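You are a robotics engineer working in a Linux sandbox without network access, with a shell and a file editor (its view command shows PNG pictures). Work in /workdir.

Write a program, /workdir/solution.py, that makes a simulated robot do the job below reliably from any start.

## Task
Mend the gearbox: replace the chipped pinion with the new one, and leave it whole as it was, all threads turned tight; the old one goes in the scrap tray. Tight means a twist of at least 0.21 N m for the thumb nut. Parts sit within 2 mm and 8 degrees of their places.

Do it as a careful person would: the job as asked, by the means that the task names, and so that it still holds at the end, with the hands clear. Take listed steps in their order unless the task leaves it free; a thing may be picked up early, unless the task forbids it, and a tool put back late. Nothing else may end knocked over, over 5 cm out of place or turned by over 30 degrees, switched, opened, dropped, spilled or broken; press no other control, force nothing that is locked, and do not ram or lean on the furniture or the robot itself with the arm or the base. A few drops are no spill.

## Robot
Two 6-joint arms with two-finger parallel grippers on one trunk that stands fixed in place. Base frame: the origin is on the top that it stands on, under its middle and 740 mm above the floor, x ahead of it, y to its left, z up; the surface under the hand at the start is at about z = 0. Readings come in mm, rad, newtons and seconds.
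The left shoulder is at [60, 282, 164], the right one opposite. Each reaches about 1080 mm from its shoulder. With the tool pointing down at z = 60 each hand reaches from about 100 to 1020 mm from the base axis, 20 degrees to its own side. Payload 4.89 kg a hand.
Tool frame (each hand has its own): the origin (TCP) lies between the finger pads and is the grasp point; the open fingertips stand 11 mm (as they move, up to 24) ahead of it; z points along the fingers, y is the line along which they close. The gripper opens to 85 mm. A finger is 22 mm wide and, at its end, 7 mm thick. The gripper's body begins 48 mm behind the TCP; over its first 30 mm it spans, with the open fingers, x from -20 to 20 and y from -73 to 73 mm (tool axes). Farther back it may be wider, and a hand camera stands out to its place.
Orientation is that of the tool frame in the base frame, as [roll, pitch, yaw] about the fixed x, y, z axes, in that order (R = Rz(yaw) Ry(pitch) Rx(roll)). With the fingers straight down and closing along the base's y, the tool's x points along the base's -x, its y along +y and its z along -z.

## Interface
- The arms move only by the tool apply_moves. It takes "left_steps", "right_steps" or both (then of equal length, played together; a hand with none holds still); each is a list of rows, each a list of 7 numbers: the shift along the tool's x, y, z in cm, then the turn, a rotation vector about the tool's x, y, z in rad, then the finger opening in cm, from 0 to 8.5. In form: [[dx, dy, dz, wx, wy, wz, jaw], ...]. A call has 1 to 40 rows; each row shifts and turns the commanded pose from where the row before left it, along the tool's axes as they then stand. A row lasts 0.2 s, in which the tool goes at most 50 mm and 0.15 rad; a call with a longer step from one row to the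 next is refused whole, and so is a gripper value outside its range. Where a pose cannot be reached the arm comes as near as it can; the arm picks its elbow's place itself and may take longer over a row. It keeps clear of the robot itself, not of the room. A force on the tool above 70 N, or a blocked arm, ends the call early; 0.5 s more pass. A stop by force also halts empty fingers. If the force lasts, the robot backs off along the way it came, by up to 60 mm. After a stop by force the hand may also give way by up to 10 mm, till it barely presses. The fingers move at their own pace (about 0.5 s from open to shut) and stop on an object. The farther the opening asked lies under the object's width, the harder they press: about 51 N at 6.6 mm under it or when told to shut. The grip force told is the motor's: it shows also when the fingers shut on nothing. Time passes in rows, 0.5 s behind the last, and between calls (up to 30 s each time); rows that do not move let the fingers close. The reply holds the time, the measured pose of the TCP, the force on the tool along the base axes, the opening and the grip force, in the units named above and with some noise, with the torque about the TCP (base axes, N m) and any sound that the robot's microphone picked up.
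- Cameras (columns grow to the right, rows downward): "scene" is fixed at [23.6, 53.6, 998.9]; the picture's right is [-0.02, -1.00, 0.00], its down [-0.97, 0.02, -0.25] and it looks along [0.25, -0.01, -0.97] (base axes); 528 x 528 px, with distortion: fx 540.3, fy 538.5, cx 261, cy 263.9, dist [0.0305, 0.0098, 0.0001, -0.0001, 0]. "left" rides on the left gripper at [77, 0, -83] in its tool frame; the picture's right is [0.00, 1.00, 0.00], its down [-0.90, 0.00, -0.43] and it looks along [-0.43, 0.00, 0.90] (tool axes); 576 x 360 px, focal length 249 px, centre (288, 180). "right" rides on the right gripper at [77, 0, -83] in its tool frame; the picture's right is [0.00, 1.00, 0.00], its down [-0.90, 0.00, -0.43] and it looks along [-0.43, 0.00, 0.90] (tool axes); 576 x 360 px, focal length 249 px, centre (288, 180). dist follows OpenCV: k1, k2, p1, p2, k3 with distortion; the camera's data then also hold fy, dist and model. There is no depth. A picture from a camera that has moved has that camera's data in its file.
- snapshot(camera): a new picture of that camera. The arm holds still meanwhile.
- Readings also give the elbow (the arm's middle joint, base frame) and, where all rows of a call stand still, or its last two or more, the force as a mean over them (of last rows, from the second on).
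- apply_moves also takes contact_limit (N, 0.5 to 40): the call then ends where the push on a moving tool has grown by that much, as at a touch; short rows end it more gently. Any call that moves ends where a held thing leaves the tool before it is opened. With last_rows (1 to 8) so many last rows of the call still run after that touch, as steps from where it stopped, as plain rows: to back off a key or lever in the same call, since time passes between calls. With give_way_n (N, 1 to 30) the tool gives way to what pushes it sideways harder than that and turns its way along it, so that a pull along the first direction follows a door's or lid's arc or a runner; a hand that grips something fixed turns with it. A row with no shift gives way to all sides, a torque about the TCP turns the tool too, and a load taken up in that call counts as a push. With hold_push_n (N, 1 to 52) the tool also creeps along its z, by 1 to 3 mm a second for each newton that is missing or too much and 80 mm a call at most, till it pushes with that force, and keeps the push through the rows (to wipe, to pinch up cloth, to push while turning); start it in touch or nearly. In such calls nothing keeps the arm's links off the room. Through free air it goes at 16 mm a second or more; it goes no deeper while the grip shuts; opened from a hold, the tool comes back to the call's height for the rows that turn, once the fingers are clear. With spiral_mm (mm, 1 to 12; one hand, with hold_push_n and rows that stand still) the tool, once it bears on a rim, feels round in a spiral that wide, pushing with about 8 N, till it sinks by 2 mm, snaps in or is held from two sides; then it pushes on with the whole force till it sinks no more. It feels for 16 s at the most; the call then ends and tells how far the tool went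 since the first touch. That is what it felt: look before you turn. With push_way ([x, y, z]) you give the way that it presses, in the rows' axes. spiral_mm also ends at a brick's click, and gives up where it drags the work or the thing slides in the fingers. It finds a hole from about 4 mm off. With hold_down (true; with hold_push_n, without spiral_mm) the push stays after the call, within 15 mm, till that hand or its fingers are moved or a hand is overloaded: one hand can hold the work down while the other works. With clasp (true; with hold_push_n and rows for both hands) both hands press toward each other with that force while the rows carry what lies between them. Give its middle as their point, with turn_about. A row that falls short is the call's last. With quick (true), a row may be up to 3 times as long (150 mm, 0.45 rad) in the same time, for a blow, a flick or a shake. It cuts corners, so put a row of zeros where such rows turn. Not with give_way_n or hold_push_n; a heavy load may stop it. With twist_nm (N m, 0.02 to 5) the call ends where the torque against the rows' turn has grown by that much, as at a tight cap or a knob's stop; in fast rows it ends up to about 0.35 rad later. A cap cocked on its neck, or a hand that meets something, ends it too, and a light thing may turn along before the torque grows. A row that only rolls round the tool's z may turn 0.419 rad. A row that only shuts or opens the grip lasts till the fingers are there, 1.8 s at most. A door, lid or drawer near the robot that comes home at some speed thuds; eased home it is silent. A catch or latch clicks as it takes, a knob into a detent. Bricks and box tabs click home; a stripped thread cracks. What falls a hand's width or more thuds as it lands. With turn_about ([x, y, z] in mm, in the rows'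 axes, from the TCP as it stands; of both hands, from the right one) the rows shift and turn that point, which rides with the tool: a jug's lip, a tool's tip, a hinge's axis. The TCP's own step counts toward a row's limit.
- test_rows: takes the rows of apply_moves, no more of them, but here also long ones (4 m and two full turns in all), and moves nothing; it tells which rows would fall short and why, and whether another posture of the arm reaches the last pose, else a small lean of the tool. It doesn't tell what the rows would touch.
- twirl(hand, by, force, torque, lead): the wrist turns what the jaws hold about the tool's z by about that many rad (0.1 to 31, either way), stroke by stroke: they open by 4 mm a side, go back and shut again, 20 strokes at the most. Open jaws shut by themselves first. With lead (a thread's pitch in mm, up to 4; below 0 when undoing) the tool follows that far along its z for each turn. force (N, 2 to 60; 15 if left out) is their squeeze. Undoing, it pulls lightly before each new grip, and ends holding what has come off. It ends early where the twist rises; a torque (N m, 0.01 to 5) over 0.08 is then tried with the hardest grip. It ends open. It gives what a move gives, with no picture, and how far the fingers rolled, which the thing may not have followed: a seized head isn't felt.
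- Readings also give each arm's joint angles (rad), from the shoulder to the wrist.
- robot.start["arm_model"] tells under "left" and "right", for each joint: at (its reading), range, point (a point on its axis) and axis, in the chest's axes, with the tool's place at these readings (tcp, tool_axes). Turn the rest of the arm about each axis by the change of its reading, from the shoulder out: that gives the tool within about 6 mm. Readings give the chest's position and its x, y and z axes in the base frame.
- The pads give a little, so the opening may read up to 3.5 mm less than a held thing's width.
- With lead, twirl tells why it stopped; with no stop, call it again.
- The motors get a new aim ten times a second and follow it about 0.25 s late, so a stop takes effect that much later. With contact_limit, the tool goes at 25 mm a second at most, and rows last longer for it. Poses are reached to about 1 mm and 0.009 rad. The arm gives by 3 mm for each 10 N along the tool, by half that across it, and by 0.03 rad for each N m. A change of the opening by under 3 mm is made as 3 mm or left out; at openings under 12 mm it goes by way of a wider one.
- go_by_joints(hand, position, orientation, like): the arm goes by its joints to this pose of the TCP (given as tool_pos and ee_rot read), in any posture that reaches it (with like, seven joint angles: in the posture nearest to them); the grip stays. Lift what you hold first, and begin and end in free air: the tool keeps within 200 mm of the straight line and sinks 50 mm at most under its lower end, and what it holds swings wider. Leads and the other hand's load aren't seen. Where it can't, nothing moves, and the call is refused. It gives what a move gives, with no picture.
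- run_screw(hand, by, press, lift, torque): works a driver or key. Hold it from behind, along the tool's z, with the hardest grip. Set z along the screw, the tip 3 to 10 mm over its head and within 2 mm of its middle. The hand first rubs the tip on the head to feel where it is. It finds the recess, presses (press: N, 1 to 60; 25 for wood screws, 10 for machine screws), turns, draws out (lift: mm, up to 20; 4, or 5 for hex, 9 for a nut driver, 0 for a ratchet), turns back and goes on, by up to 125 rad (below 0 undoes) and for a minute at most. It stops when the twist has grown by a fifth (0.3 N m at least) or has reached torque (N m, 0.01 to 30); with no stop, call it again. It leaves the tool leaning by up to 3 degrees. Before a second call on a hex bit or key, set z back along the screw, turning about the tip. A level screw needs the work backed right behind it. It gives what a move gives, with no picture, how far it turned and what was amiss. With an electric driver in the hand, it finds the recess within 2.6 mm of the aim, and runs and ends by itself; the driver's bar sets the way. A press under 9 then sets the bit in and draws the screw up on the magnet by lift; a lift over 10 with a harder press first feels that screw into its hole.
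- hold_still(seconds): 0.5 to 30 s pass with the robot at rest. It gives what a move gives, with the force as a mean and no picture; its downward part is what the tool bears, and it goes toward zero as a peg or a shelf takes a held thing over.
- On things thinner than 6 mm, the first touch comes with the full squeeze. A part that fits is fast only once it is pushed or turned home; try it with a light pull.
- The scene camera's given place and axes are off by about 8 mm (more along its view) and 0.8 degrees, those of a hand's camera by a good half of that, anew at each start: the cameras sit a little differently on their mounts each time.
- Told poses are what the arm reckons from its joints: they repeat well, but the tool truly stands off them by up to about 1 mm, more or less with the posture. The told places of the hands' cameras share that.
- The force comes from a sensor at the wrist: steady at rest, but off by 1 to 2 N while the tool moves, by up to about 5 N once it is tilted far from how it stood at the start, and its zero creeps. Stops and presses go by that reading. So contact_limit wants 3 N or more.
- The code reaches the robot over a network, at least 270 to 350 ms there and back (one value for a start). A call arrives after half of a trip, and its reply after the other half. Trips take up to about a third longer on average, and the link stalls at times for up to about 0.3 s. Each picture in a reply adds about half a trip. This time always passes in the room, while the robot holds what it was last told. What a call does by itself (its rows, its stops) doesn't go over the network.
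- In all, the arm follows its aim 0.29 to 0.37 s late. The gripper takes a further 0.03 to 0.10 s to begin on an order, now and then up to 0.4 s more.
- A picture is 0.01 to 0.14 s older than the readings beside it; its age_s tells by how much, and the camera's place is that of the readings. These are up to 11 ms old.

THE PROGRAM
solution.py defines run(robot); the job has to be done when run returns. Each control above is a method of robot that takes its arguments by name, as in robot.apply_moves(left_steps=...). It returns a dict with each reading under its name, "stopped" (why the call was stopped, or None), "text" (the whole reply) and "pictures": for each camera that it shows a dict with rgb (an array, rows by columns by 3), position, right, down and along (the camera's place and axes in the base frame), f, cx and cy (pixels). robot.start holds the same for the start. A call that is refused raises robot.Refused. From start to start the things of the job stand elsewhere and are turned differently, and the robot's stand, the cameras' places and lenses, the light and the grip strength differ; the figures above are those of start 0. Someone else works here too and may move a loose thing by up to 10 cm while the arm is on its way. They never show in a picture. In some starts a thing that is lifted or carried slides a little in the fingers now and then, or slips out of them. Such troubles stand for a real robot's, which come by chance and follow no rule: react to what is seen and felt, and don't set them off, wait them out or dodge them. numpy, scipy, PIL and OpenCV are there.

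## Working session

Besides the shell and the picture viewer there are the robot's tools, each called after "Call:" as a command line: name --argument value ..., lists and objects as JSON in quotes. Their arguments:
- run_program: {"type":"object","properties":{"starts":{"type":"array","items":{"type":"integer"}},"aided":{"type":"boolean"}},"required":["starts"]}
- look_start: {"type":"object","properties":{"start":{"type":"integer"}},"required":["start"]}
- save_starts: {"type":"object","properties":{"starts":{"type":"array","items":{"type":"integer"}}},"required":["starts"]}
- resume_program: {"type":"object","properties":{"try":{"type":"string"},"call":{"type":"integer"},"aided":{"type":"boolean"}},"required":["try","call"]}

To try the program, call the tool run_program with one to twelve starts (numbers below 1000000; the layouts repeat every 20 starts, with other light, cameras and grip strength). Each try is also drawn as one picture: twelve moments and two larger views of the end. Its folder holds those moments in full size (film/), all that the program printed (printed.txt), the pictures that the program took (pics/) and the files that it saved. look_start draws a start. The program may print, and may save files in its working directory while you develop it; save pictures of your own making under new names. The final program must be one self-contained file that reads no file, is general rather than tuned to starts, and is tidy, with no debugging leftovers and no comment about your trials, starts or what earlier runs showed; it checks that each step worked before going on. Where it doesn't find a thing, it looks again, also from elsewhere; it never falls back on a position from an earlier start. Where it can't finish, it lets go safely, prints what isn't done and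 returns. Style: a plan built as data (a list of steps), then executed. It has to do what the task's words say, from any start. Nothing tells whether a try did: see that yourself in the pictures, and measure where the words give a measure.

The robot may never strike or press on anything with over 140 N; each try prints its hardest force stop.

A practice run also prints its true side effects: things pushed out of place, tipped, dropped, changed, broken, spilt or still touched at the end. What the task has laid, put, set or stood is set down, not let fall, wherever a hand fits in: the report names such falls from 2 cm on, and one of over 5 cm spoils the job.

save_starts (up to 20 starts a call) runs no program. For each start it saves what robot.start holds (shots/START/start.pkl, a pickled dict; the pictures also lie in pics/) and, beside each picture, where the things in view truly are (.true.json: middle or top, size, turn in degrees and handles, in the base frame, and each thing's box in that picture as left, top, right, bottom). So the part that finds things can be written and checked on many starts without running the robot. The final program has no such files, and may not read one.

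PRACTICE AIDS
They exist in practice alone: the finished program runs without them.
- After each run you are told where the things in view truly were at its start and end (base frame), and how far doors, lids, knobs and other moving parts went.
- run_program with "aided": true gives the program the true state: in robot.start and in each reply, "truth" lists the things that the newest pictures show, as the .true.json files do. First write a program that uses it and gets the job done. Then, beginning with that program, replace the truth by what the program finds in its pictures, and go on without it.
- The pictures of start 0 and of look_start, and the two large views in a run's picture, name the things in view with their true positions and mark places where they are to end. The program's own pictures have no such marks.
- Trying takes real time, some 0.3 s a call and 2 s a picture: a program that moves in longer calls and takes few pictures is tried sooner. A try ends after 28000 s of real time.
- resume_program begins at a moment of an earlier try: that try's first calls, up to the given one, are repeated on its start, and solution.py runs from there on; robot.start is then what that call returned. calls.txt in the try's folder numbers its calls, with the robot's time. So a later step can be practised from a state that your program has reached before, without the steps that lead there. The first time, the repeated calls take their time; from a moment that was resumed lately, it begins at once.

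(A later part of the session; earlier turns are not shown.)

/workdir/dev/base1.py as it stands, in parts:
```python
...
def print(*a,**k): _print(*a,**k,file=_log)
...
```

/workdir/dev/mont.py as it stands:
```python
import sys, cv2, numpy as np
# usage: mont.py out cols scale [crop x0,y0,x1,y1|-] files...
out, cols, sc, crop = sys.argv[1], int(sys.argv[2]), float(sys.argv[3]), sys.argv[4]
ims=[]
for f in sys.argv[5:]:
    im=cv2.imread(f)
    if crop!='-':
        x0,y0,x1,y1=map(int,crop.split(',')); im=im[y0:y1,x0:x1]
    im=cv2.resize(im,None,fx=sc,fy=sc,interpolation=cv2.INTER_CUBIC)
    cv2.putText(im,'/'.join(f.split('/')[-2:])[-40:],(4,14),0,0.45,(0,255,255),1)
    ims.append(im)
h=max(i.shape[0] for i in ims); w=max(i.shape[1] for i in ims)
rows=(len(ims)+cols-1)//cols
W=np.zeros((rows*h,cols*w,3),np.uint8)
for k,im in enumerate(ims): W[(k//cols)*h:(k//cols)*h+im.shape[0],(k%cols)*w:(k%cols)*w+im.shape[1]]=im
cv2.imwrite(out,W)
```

View /tmp/m1.png

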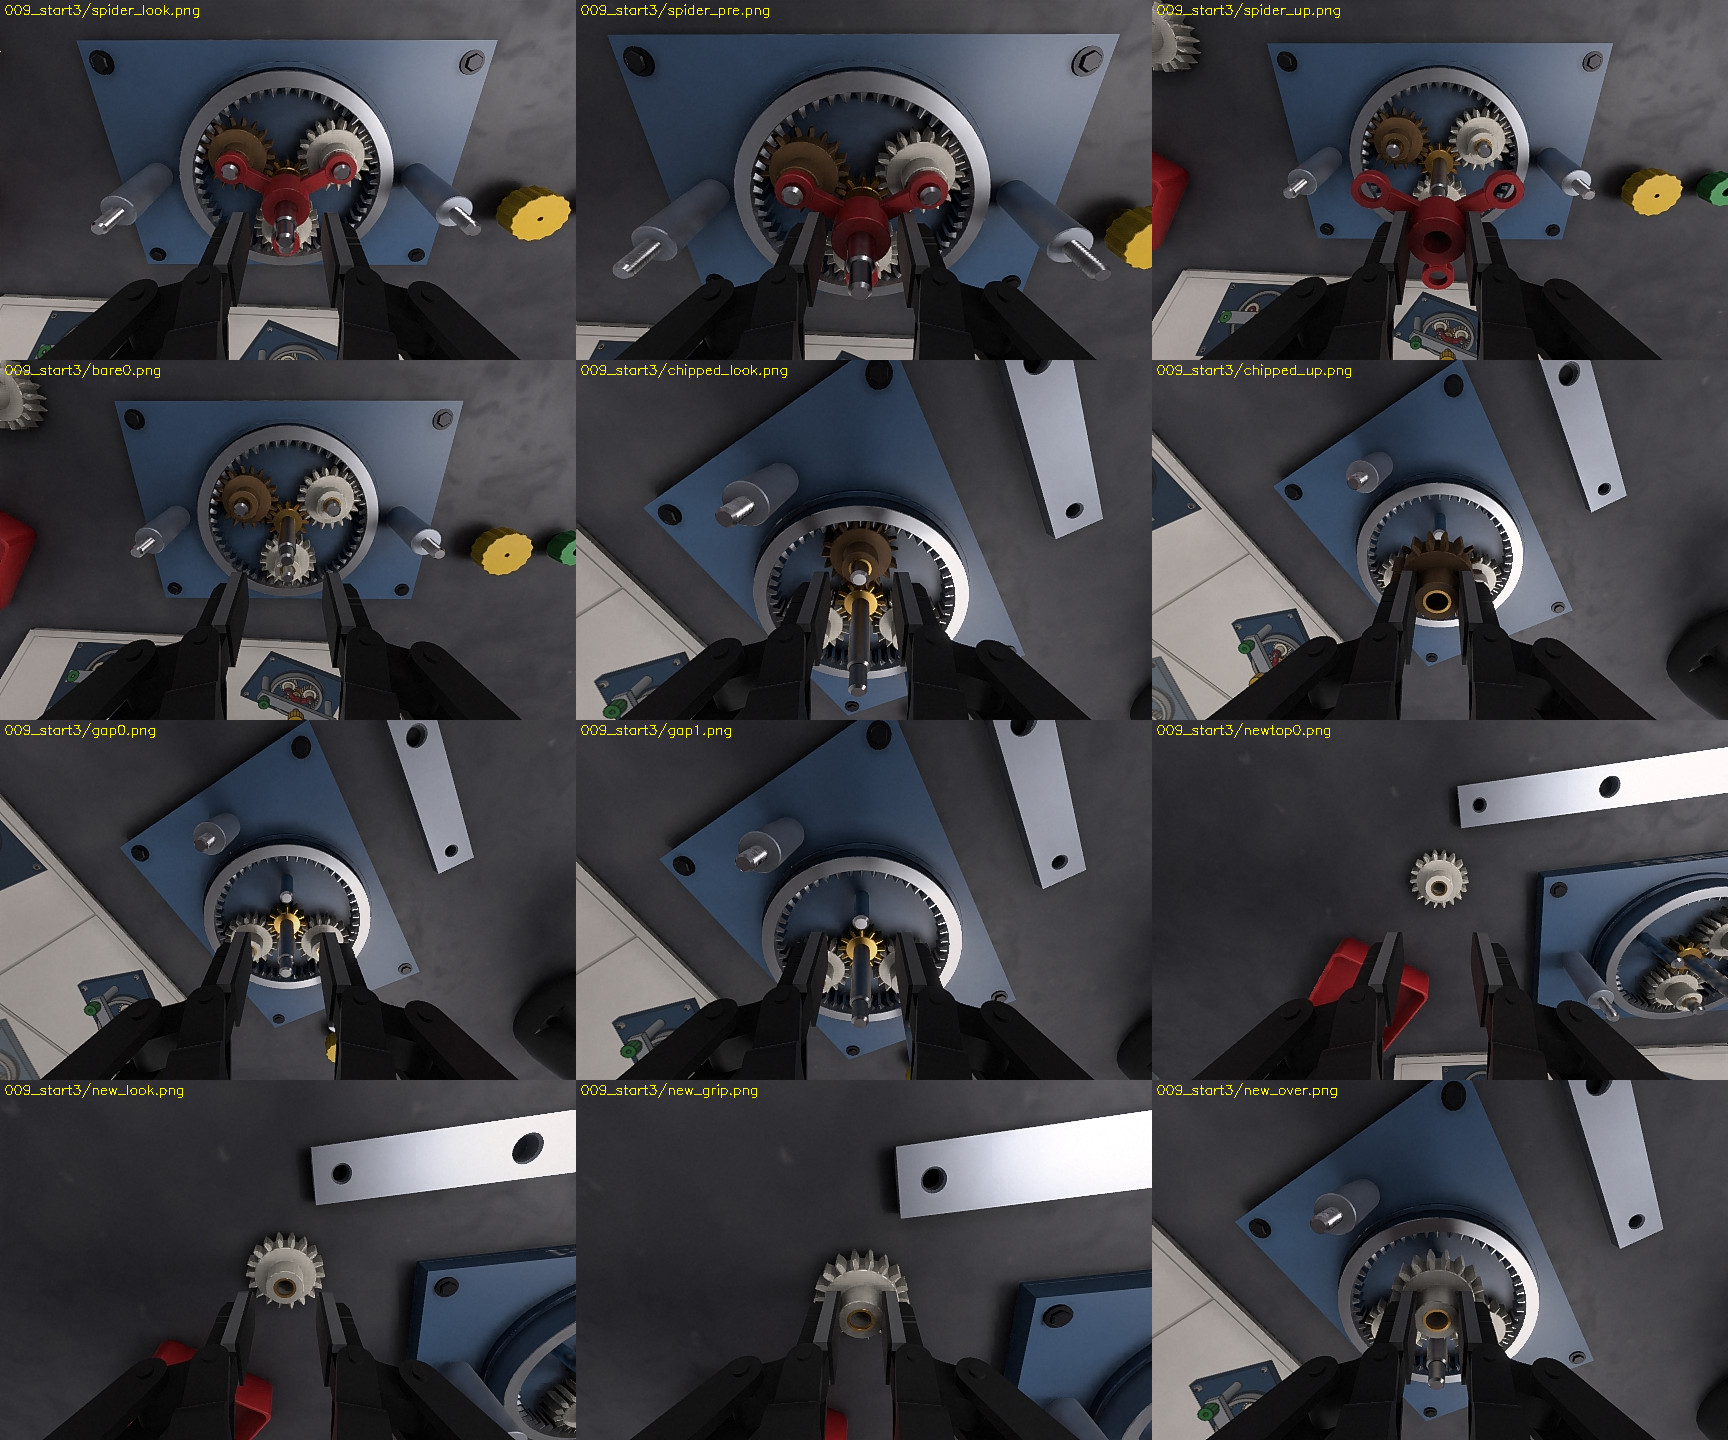

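View /tmp/m2.png

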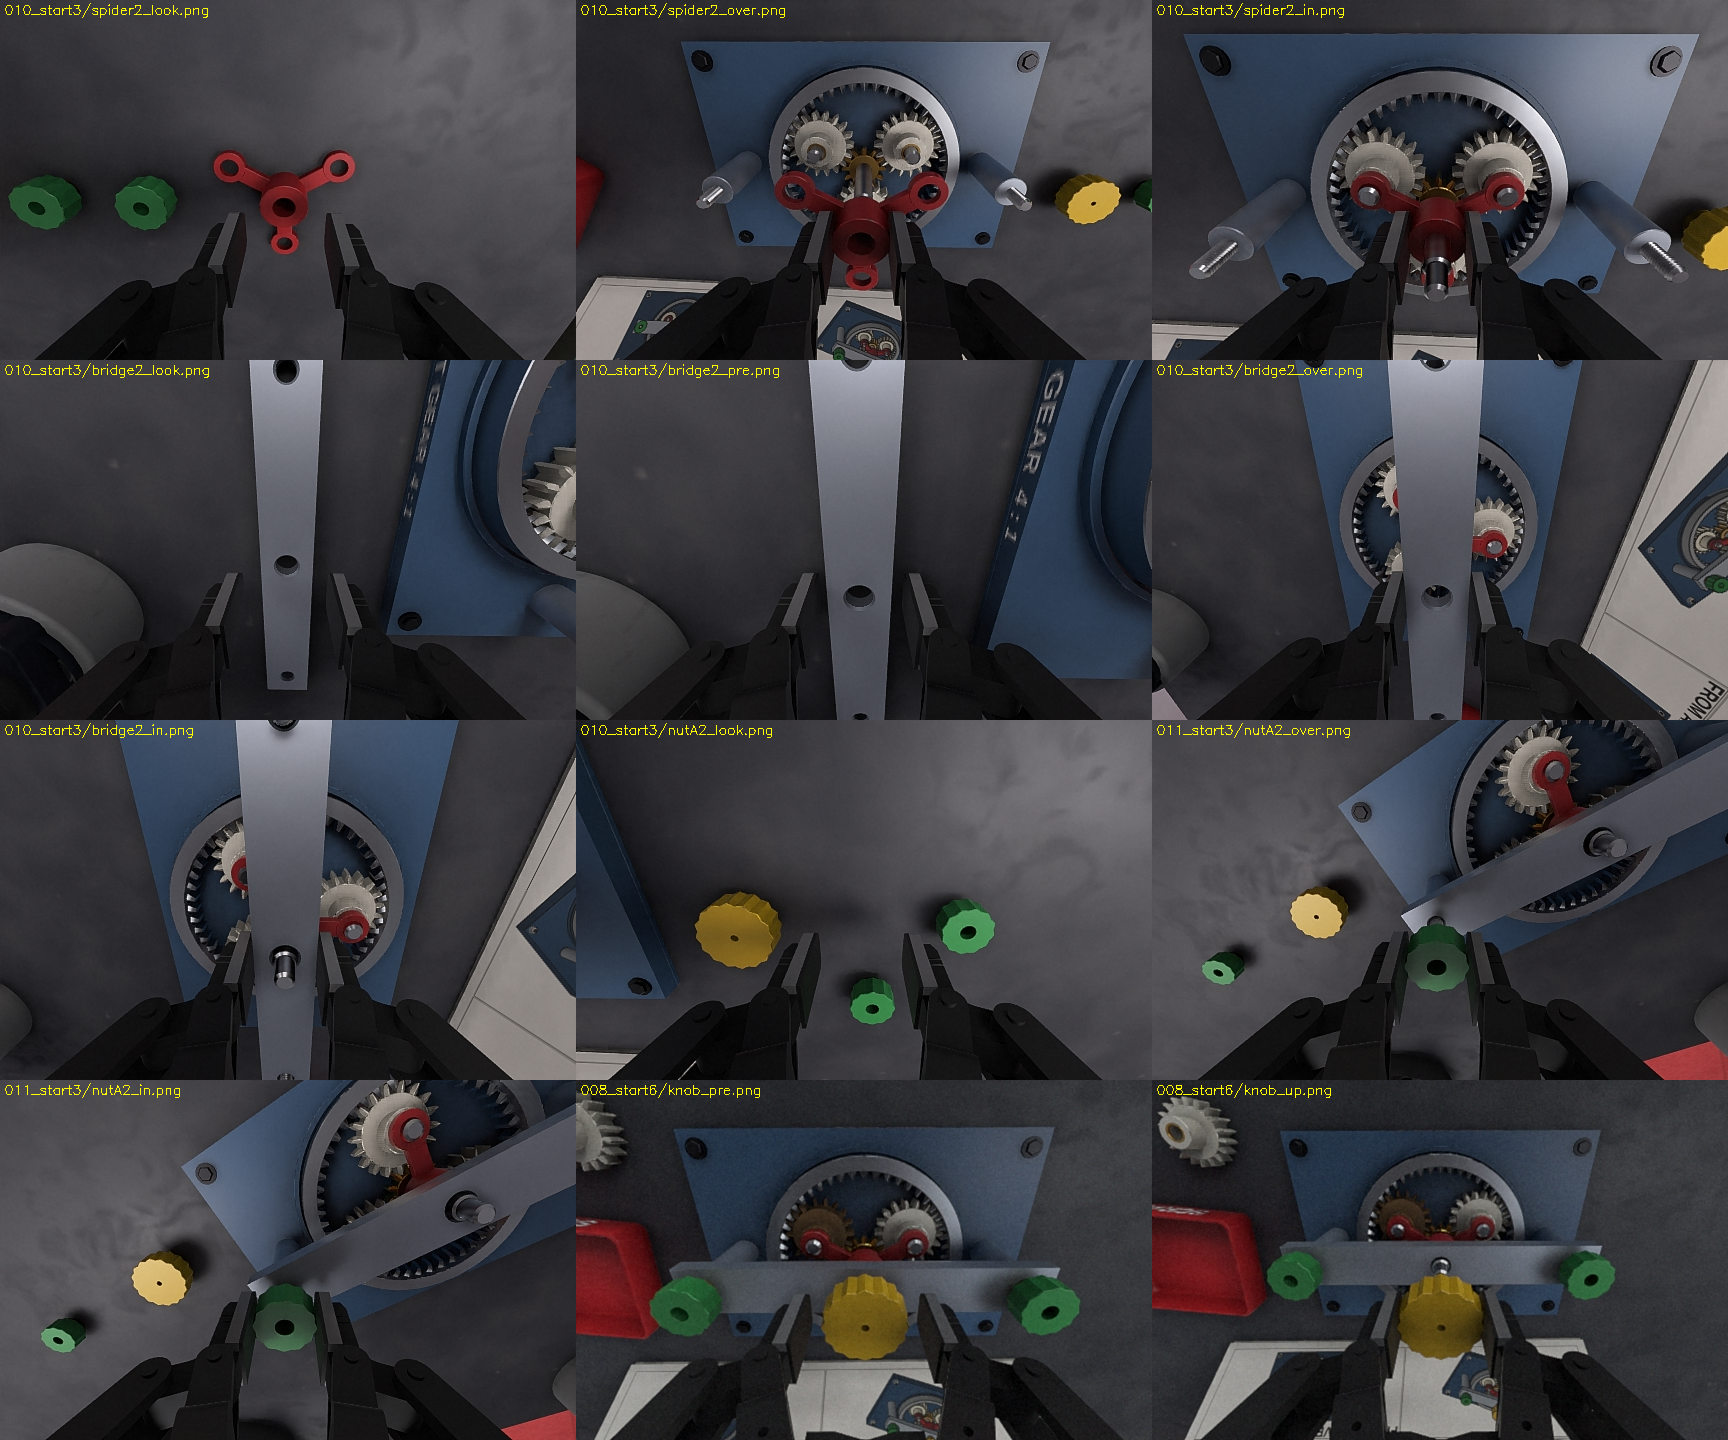

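```bash
cd /workdir; python3 - <<'E'
import pickle, json, glob, numpy as np
for s in range(20):
    st=pickle.load(open(f'shots/{s}/start.pkl','rb'))
    p=st['pictures']['left']
    print(s,{k:(np.round(v,3).tolist() if not isinstance(v,str) else v) for k,v in p.items() if k not in('rgb','position','right','down','along')}, p['rgb'].shape, np.round(st['left_tool_pos']), np.round(st['right_tool_pos']), np.round(st['pictures']['scene']['position']))
print(st.keys())
E
ls runs/008_start0/pics | head; cat runs/008_start0/pics/*left.json | head -c 900; python3 dev/mont.py /tmp/m1.png 5 0.6 - $(for i in $(seq 0 19); do ls shots/$i/pics/*scene.png; done)
```

```text
0 {'f': 248.9, 'cx': 288.0, 'cy': 180.0, 'age_s': 0.023} (360, 576, 3) [523. 287. 304.] [ 463. -106.  367.] [ 24.  54. 999.]
1 {'f': 248.9, 'cx': 288.0, 'cy': 180.0, 'age_s': 0.026} (360, 576, 3) [610. 477. 322.] [468. -79. 365.] [ -71.  -16. 1105.]
2 {'f': 248.9, 'cx': 288.0, 'cy': 180.0, 'age_s': 0.125} (360, 576, 3) [629. 332. 334.] [ 518. -215.  274.] [   2.   48. 1091.]
3 {'f': 248.9, 'cx': 288.0, 'cy': 180.0, 'age_s': 0.102} (360, 576, 3) [577. 354. 352.] [ 543. -142.  297.] [ -28.   40. 1054.]
4 {'f': 248.9, 'cx': 288.0, 'cy': 180.0, 'age_s': 0.038} (360, 576, 3) [529. 336. 342.] [ 546. -126.  354.] [109. 836. 497.]
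5 {'f': 248.9, 'cx': 288.0, 'cy': 180.0, 'age_s': 0.041} (360, 576, 3) [483. 285. 380.] [ 463. -108.  380.] [ -84. 1165.  377.]
6 {'f': 248.9, 'cx': 288.0, 'cy': 180.0, 'age_s': 0.03} (360, 576, 3) [579. 396. 302.] [554. -81. 281.] [  29.   68. 1039.]
7 {'f': 248.9, 'cx': 288.0, 'cy': 180.0, 'age_s': 0.044} (360, 576, 3) [502. 250. 340.] [ 540. -152.  321.] [ 202. 1195.  678.]
8 {'f': 248.9, 'cx': 288.0, 'cy': 180.0, 'age_s': 0.039} (360, 576, 3) [570. 206. 354.] [ 513. -226.  365.] [ -12.  -81. 1042.]
9 {'f': 248.9, 'cx': 288.0, 'cy': 180.0, 'age_s': 0.107} (360, 576, 3) [560. 325. 305.] [ 551. -106.  330.] [-242. 1030.  691.]
10 {'f': 248.9, 'cx': 288.0, 'cy': 180.0, 'age_s': 0.036} (360, 576, 3) [540. 366. 319.] [ 538. -159.  294.] [  25.   70. 1043.]
11 {'f': 248.9, 'cx': 288.0, 'cy': 180.0, 'age_s': 0.046} (360, 576, 3) [531. 181. 324.] [ 521. -204.  283.] [ 16. 708. 536.]
12 {'f': 248.9, 'cx': 288.0, 'cy': 180.0, 'age_s': 0.086} (360, 576, 3) [588. 432. 375.] [554. -92. 338.] [ -36.  112. 1087.]
13 {'f': 248.9, 'cx': 288.0, 'cy': 180.0, 'age_s': 0.019} (360, 576, 3) [542. 383. 350.] [ 541. -149.  339.] [179. 937. 447.]
14 {'f': 248.9, 'cx': 288.0, 'cy': 180.0, 'age_s': 0.033} (360, 576, 3) [525. 198. 316.] [ 509. -236.  366.] [ 119. -318.  967.]
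15 {'f': 248.9, 'cx': 288.0, 'cy': 180.0, 'age_s': 0.052} (360, 576, 3) [493. 268. 376.] [ 547. -123.  290.] [-21.   8. 972.]
16 {'f': 248.9, 'cx': 288.0, 'cy': 180.0, 'age_s': 0.133} (360, 576, 3) [483. 284. 330.] [466. -94. 362.] [-24. -43. 968.]
17 {'f': 248.9, 'cx': 288.0, 'cy': 180.0, 'age_s': 0.067} (360, 576, 3) [582. 180. 303.] [ 494. -266.  380.] [  71.  -41. 1028.]
18 {'f': 248.9, 'cx': 288.0, 'cy': 180.0, 'age_s': 0.027} (360, 576, 3) [572. 379. 340.] [ 536. -166.  312.] [-184.    2. 1330.]
19 {'f': 248.9, 'cx': 288.0, 'cy': 180.0, 'age_s': 0.042} (360, 576, 3) [510. 308. 313.] [ 544. -136.  291.] [-43. 745. 478.]
dict_keys(['stopped', 'text', 'clock', 'left_tool_pos', 'left_ee_rot', 'left_force', 'left_wrist_torque', 'left_gripper_width', 'left_finger_force', 'left_joint angles', 'left_elbow', 'right_tool_pos', 'right_ee_rot', 'right_force', 'right_wrist_torque', 'right_gripper_width', 'right_finger_force', 'right_joint angles', 'right_elbow', 'chest position', 'chest axes', 'pictures', 'arm_model'])
000_left.json
000_left.png
000_right.json
000_right.png
000_scene.json
000_scene.png
007_left.json
007_left.png
010_left.json
010_left.png
{"position": [446.6, 286.8, 386.6], "right": [-0.0001, 1.0, -0.0001], "down": [0.9028, 0.0001, 0.4302], "along": [0.4302, -0.0, -0.9028], "f": 248.9, "cx": 288.0, "cy": 180.0, "age_s": 0.023}{"position": [224.4, 120.4, 282.3], "right": [0.0001, 1.0, -0.0], "down": [0.9028, 0.0, 0.4301], "along": [0.4301, -0.0001, -0.9028], "f": 248.9, "cx": 288.0, "cy": 180.0, "age_s": 0.026}{"position": [222.8, 119.9, 233.0], "right": [0.0, 1.0, -0.0], "down": [0.9028, -0.0, 0.4302], "along": [0.4302, -0.0, -0.9028], "f": 248.9, "cx": 288.0, "cy": 180.0, "age_s": 0.05}{"position": [263.2, 53.6, 232.5], "right": [-0.8666, 0.4989, 0.002], "down":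 [0.4522, 0.7839, 0.4255], "along": [0.2108, 0.3697, -0.9049], "f": 248.9, "cx": 288.0, "cy": 180.0, "age_s": 0.029}{"position": [262.0, 186.2, 232.4], "right": [0.8683, 0.496, 0.0007], "down": [0.4482, -0.7852, 0.4273], "along": [0.2125, -0.3707, -0.9041], "f": 2
```

View /tmp/m1.png

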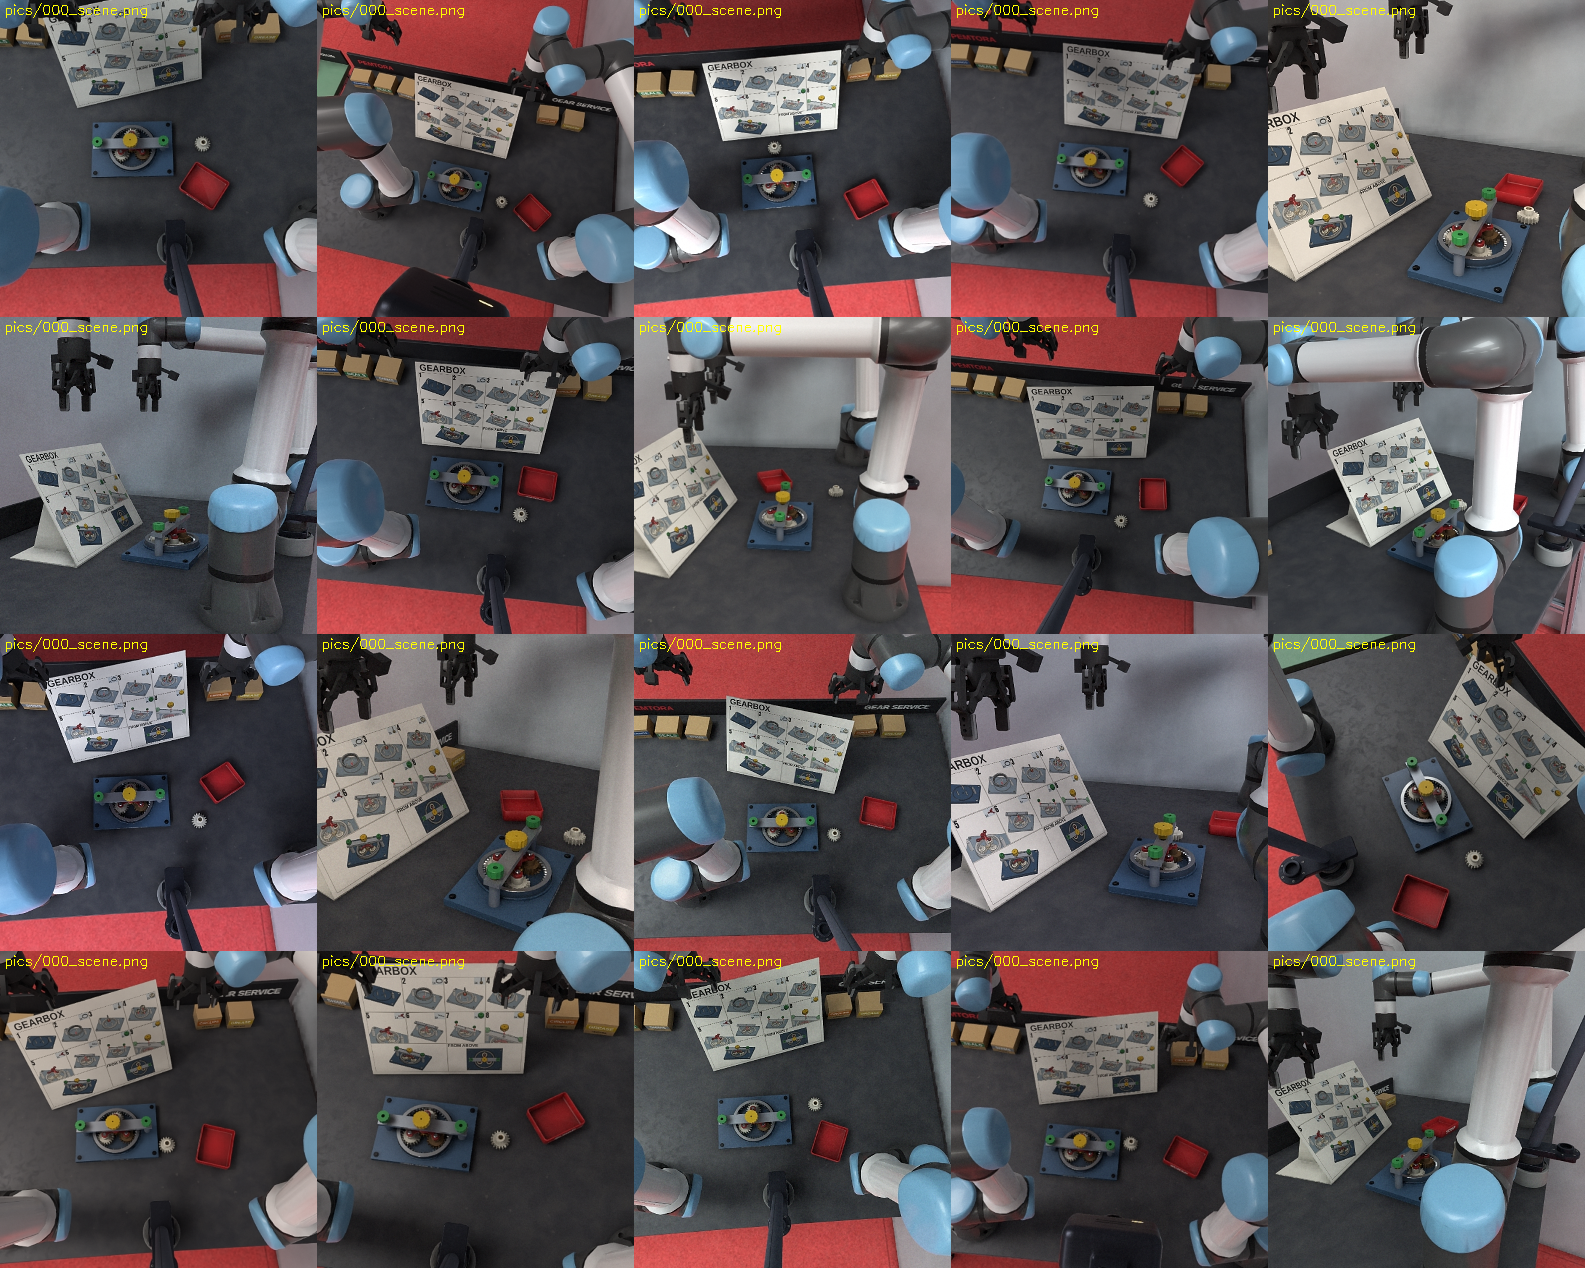

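```bash
cd /workdir; python3 - <<'E'
import json, glob, numpy as np, cv2
W=np.full((4*400,5*400,3),255,np.uint8)
for s in range(20):
    th={}
    for f in glob.glob(f'shots/{s}/pics/*.true.json'):
        for t in json.load(open(f))['things']:
            c=t.get('centre',t.get('top')); th[(t['name'],round(c[0]),round(c[1]))]=t
    im=np.full((400,400,3),255,np.uint8)
    def P(x,y): return (int(230-y/3),int(350-x/3))
    def box(c,sz,yaw,col):
        a=np.radians(yaw); R=np.array([[np.cos(a),-np.sin(a)],[np.sin(a),np.cos(a)]])
        pts=[P(*(np.array(c[:2])+R@np.array([i*sz[0]/2,j*sz[1]/2]))) for i,j in((1,1),(1,-1),(-1,-1),(-1,1))]
        cv2.polylines(im,[np.array(pts)],True,col,1)
    for g in range(-400,701,100):
        cv2.line(im,P(0,g),P(900,g),(230,230,230)); 
    for g in range(0,901,100): cv2.line(im,P(g,-500),P(g,700),(230,230,230))
    out=[]
    for t in th.values():
        c=t.get('centre',t.get('top'))
        if t['name']=='ring gear': box(c,(165,230),0,(255,0,0)); out.append(('G',c[:2]))
        elif t['name']=='pinion' and c[2]<20: cv2.circle(im,P(*c[:2]),8,(0,0,0)); out.append(('new',c[:2]))
        elif 'tray' in t['name']: box(c,(120,100),t['yaw'],(0,0,255)); out.append(('tray',c[:2]))
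        elif 'leaflet' in t['name'] or 'carton' in t['name']: box(c,t['size'],t['yaw'],(0,128,0))
    cv2.circle(im,P(60,420),25,(128,128,128)); cv2.circle(im,P(60,-420),25,(128,128,128));cv2.circle(im,P(0,0),15,(128,128,128))
    cv2.putText(im,str(s),(5,20),0,0.7,(0,0,0),2)
    W[s//5*400:s//5*400+400,s%5*400:s%5*400+400]=im
    print(s,sorted(out))
cv2.imwrite('/tmp/m1.png',W)
E
```

```text
0 [('G', [300.0, 120.0]), ('new', [313.0, -100.0]), ('tray', [177.0, -96.0])]
1 [('G', [200.0, 120.0]), ('new', [172.0, -82.0]), ('tray', [157.0, -209.0])]
2 [('G', [250.0, 70.0]), ('new', [378.0, 73.0]), ('tray', [164.0, -222.0])]
3 [('G', [300.0, 120.0]), ('new', [206.0, -92.0]), ('tray', [336.0, -195.0])]
4 [('G', [300.0, 120.0]), ('new', [225.0, -59.0]), ('tray', [271.0, -173.0])]
5 [('G', [300.0, 120.0])]
6 [('G', [300.0, 120.0]), ('new', [213.0, -76.0]), ('tray', [323.0, -125.0])]
7 [('G', [300.0, 120.0]), ('new', [137.0, -100.0]), ('tray', [356.0, -158.0])]
8 [('G', [250.0, 70.0]), ('new', [145.0, -109.0]), ('tray', [260.0, -220.0])]
9 [('G', [300.0, 120.0]), ('new', [353.0, -112.0])]
10 [('G', [300.0, 120.0]), ('new', [224.0, -102.0]), ('tray', [350.0, -189.0])]
11 [('G', [250.0, 70.0]), ('new', [184.0, -138.0]), ('tray', [348.0, -213.0])]
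12 [('G', [250.0, 120.0]), ('new', [222.0, -65.0]), ('tray', [297.0, -228.0])]
13 [('G', [300.0, 120.0]), ('new', [300.0, -70.0])]
14 [('G', [300.0, 70.0]), ('new', [349.0, -137.0]), ('tray', [173.0, -179.0])]
15 [('G', [300.0, 120.0]), ('new', [249.0, -34.0]), ('tray', [233.0, -180.0])]
16 [('G', [300.0, 120.0]), ('new', [307.0, -75.0]), ('tray', [384.0, -211.0])]
17 [('G', [250.0, 70.0]), ('new', [297.0, -146.0]), ('tray', [163.0, -183.0])]
18 [('G', [300.0, 120.0]), ('new', [344.0, -42.0]), ('tray', [312.0, -224.0])]
19 [('G', [300.0, 120.0]), ('tray', [353.0, -186.0])]
```

View /tmp/m1.png

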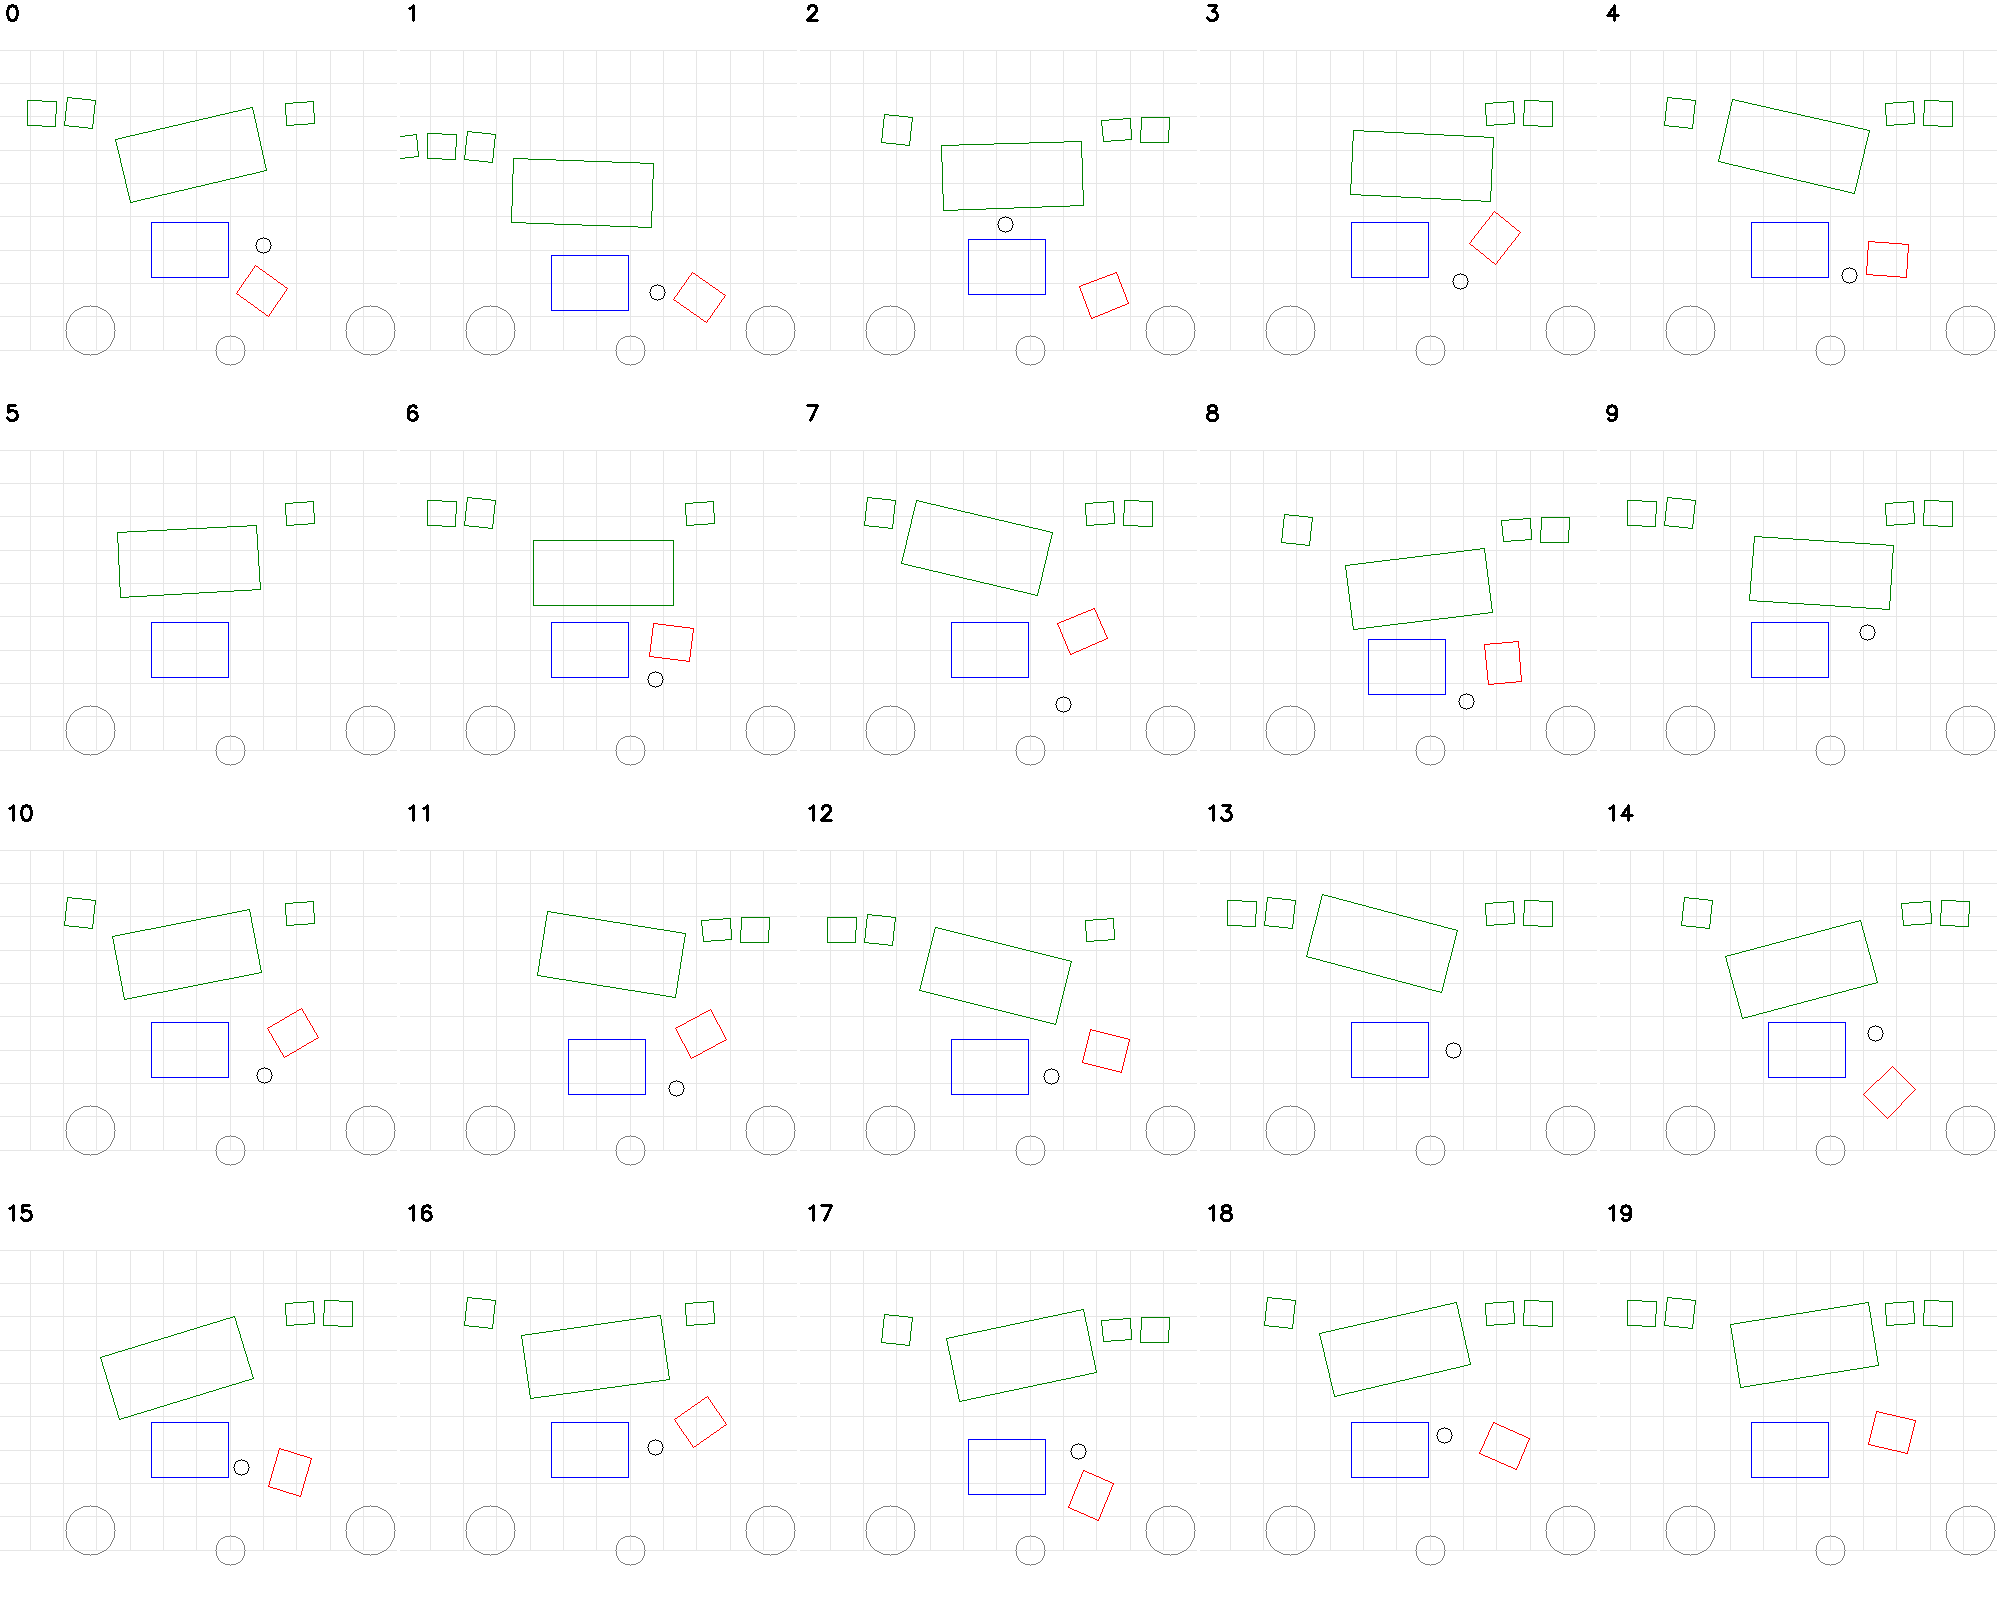

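```bash
cd /workdir; python3 - <<'E'
import pickle, numpy as np, cv2
def crop(f,x,y,r=60,s=4):
    im=pickle.load(open(f,'rb'))['pic']['rgb'][...,::-1]
    im=cv2.copyMakeBorder(im,r,r,r,r,0)[y:y+2*r,x:x+2*r]
    im=np.clip(255*(im/255.)**0.7,0,255).astype(np.uint8)
    return cv2.resize(im,(480,480),interpolation=cv2.INTER_CUBIC)
L=[crop('runs/010_start3/nutA2_look.pkl',162,195),crop('runs/010_start3/nutA2_look.pkl',390,205,45),crop('runs/011_start3/nutA2_in.pkl',160,200,45),crop('runs/011_start3/nutA2_in.pkl',490,130,50),
crop('runs/010_start3/spider2_look.pkl',285,200,80),crop('runs/009_start3/new_look.pkl',286,192,50),crop('runs/009_start3/spider_up.pkl',15,45,50),crop('runs/008_start6/knob_up.pkl',45,50,50),
crop('runs/009_start3/new_grip.pkl',286,215,60),crop('runs/009_start3/chipped_up.pkl',286,215,60),crop('runs/009_start3/bare0.pkl',290,170,80),crop('runs/009_start3/spider_pre.pkl',80,230,70)]
cv2.imwrite('/tmp/m1.png',np.vstack([np.hstack(L[i:i+4]) for i in (0,4,8)]))
E
```

```text
(no output)
```

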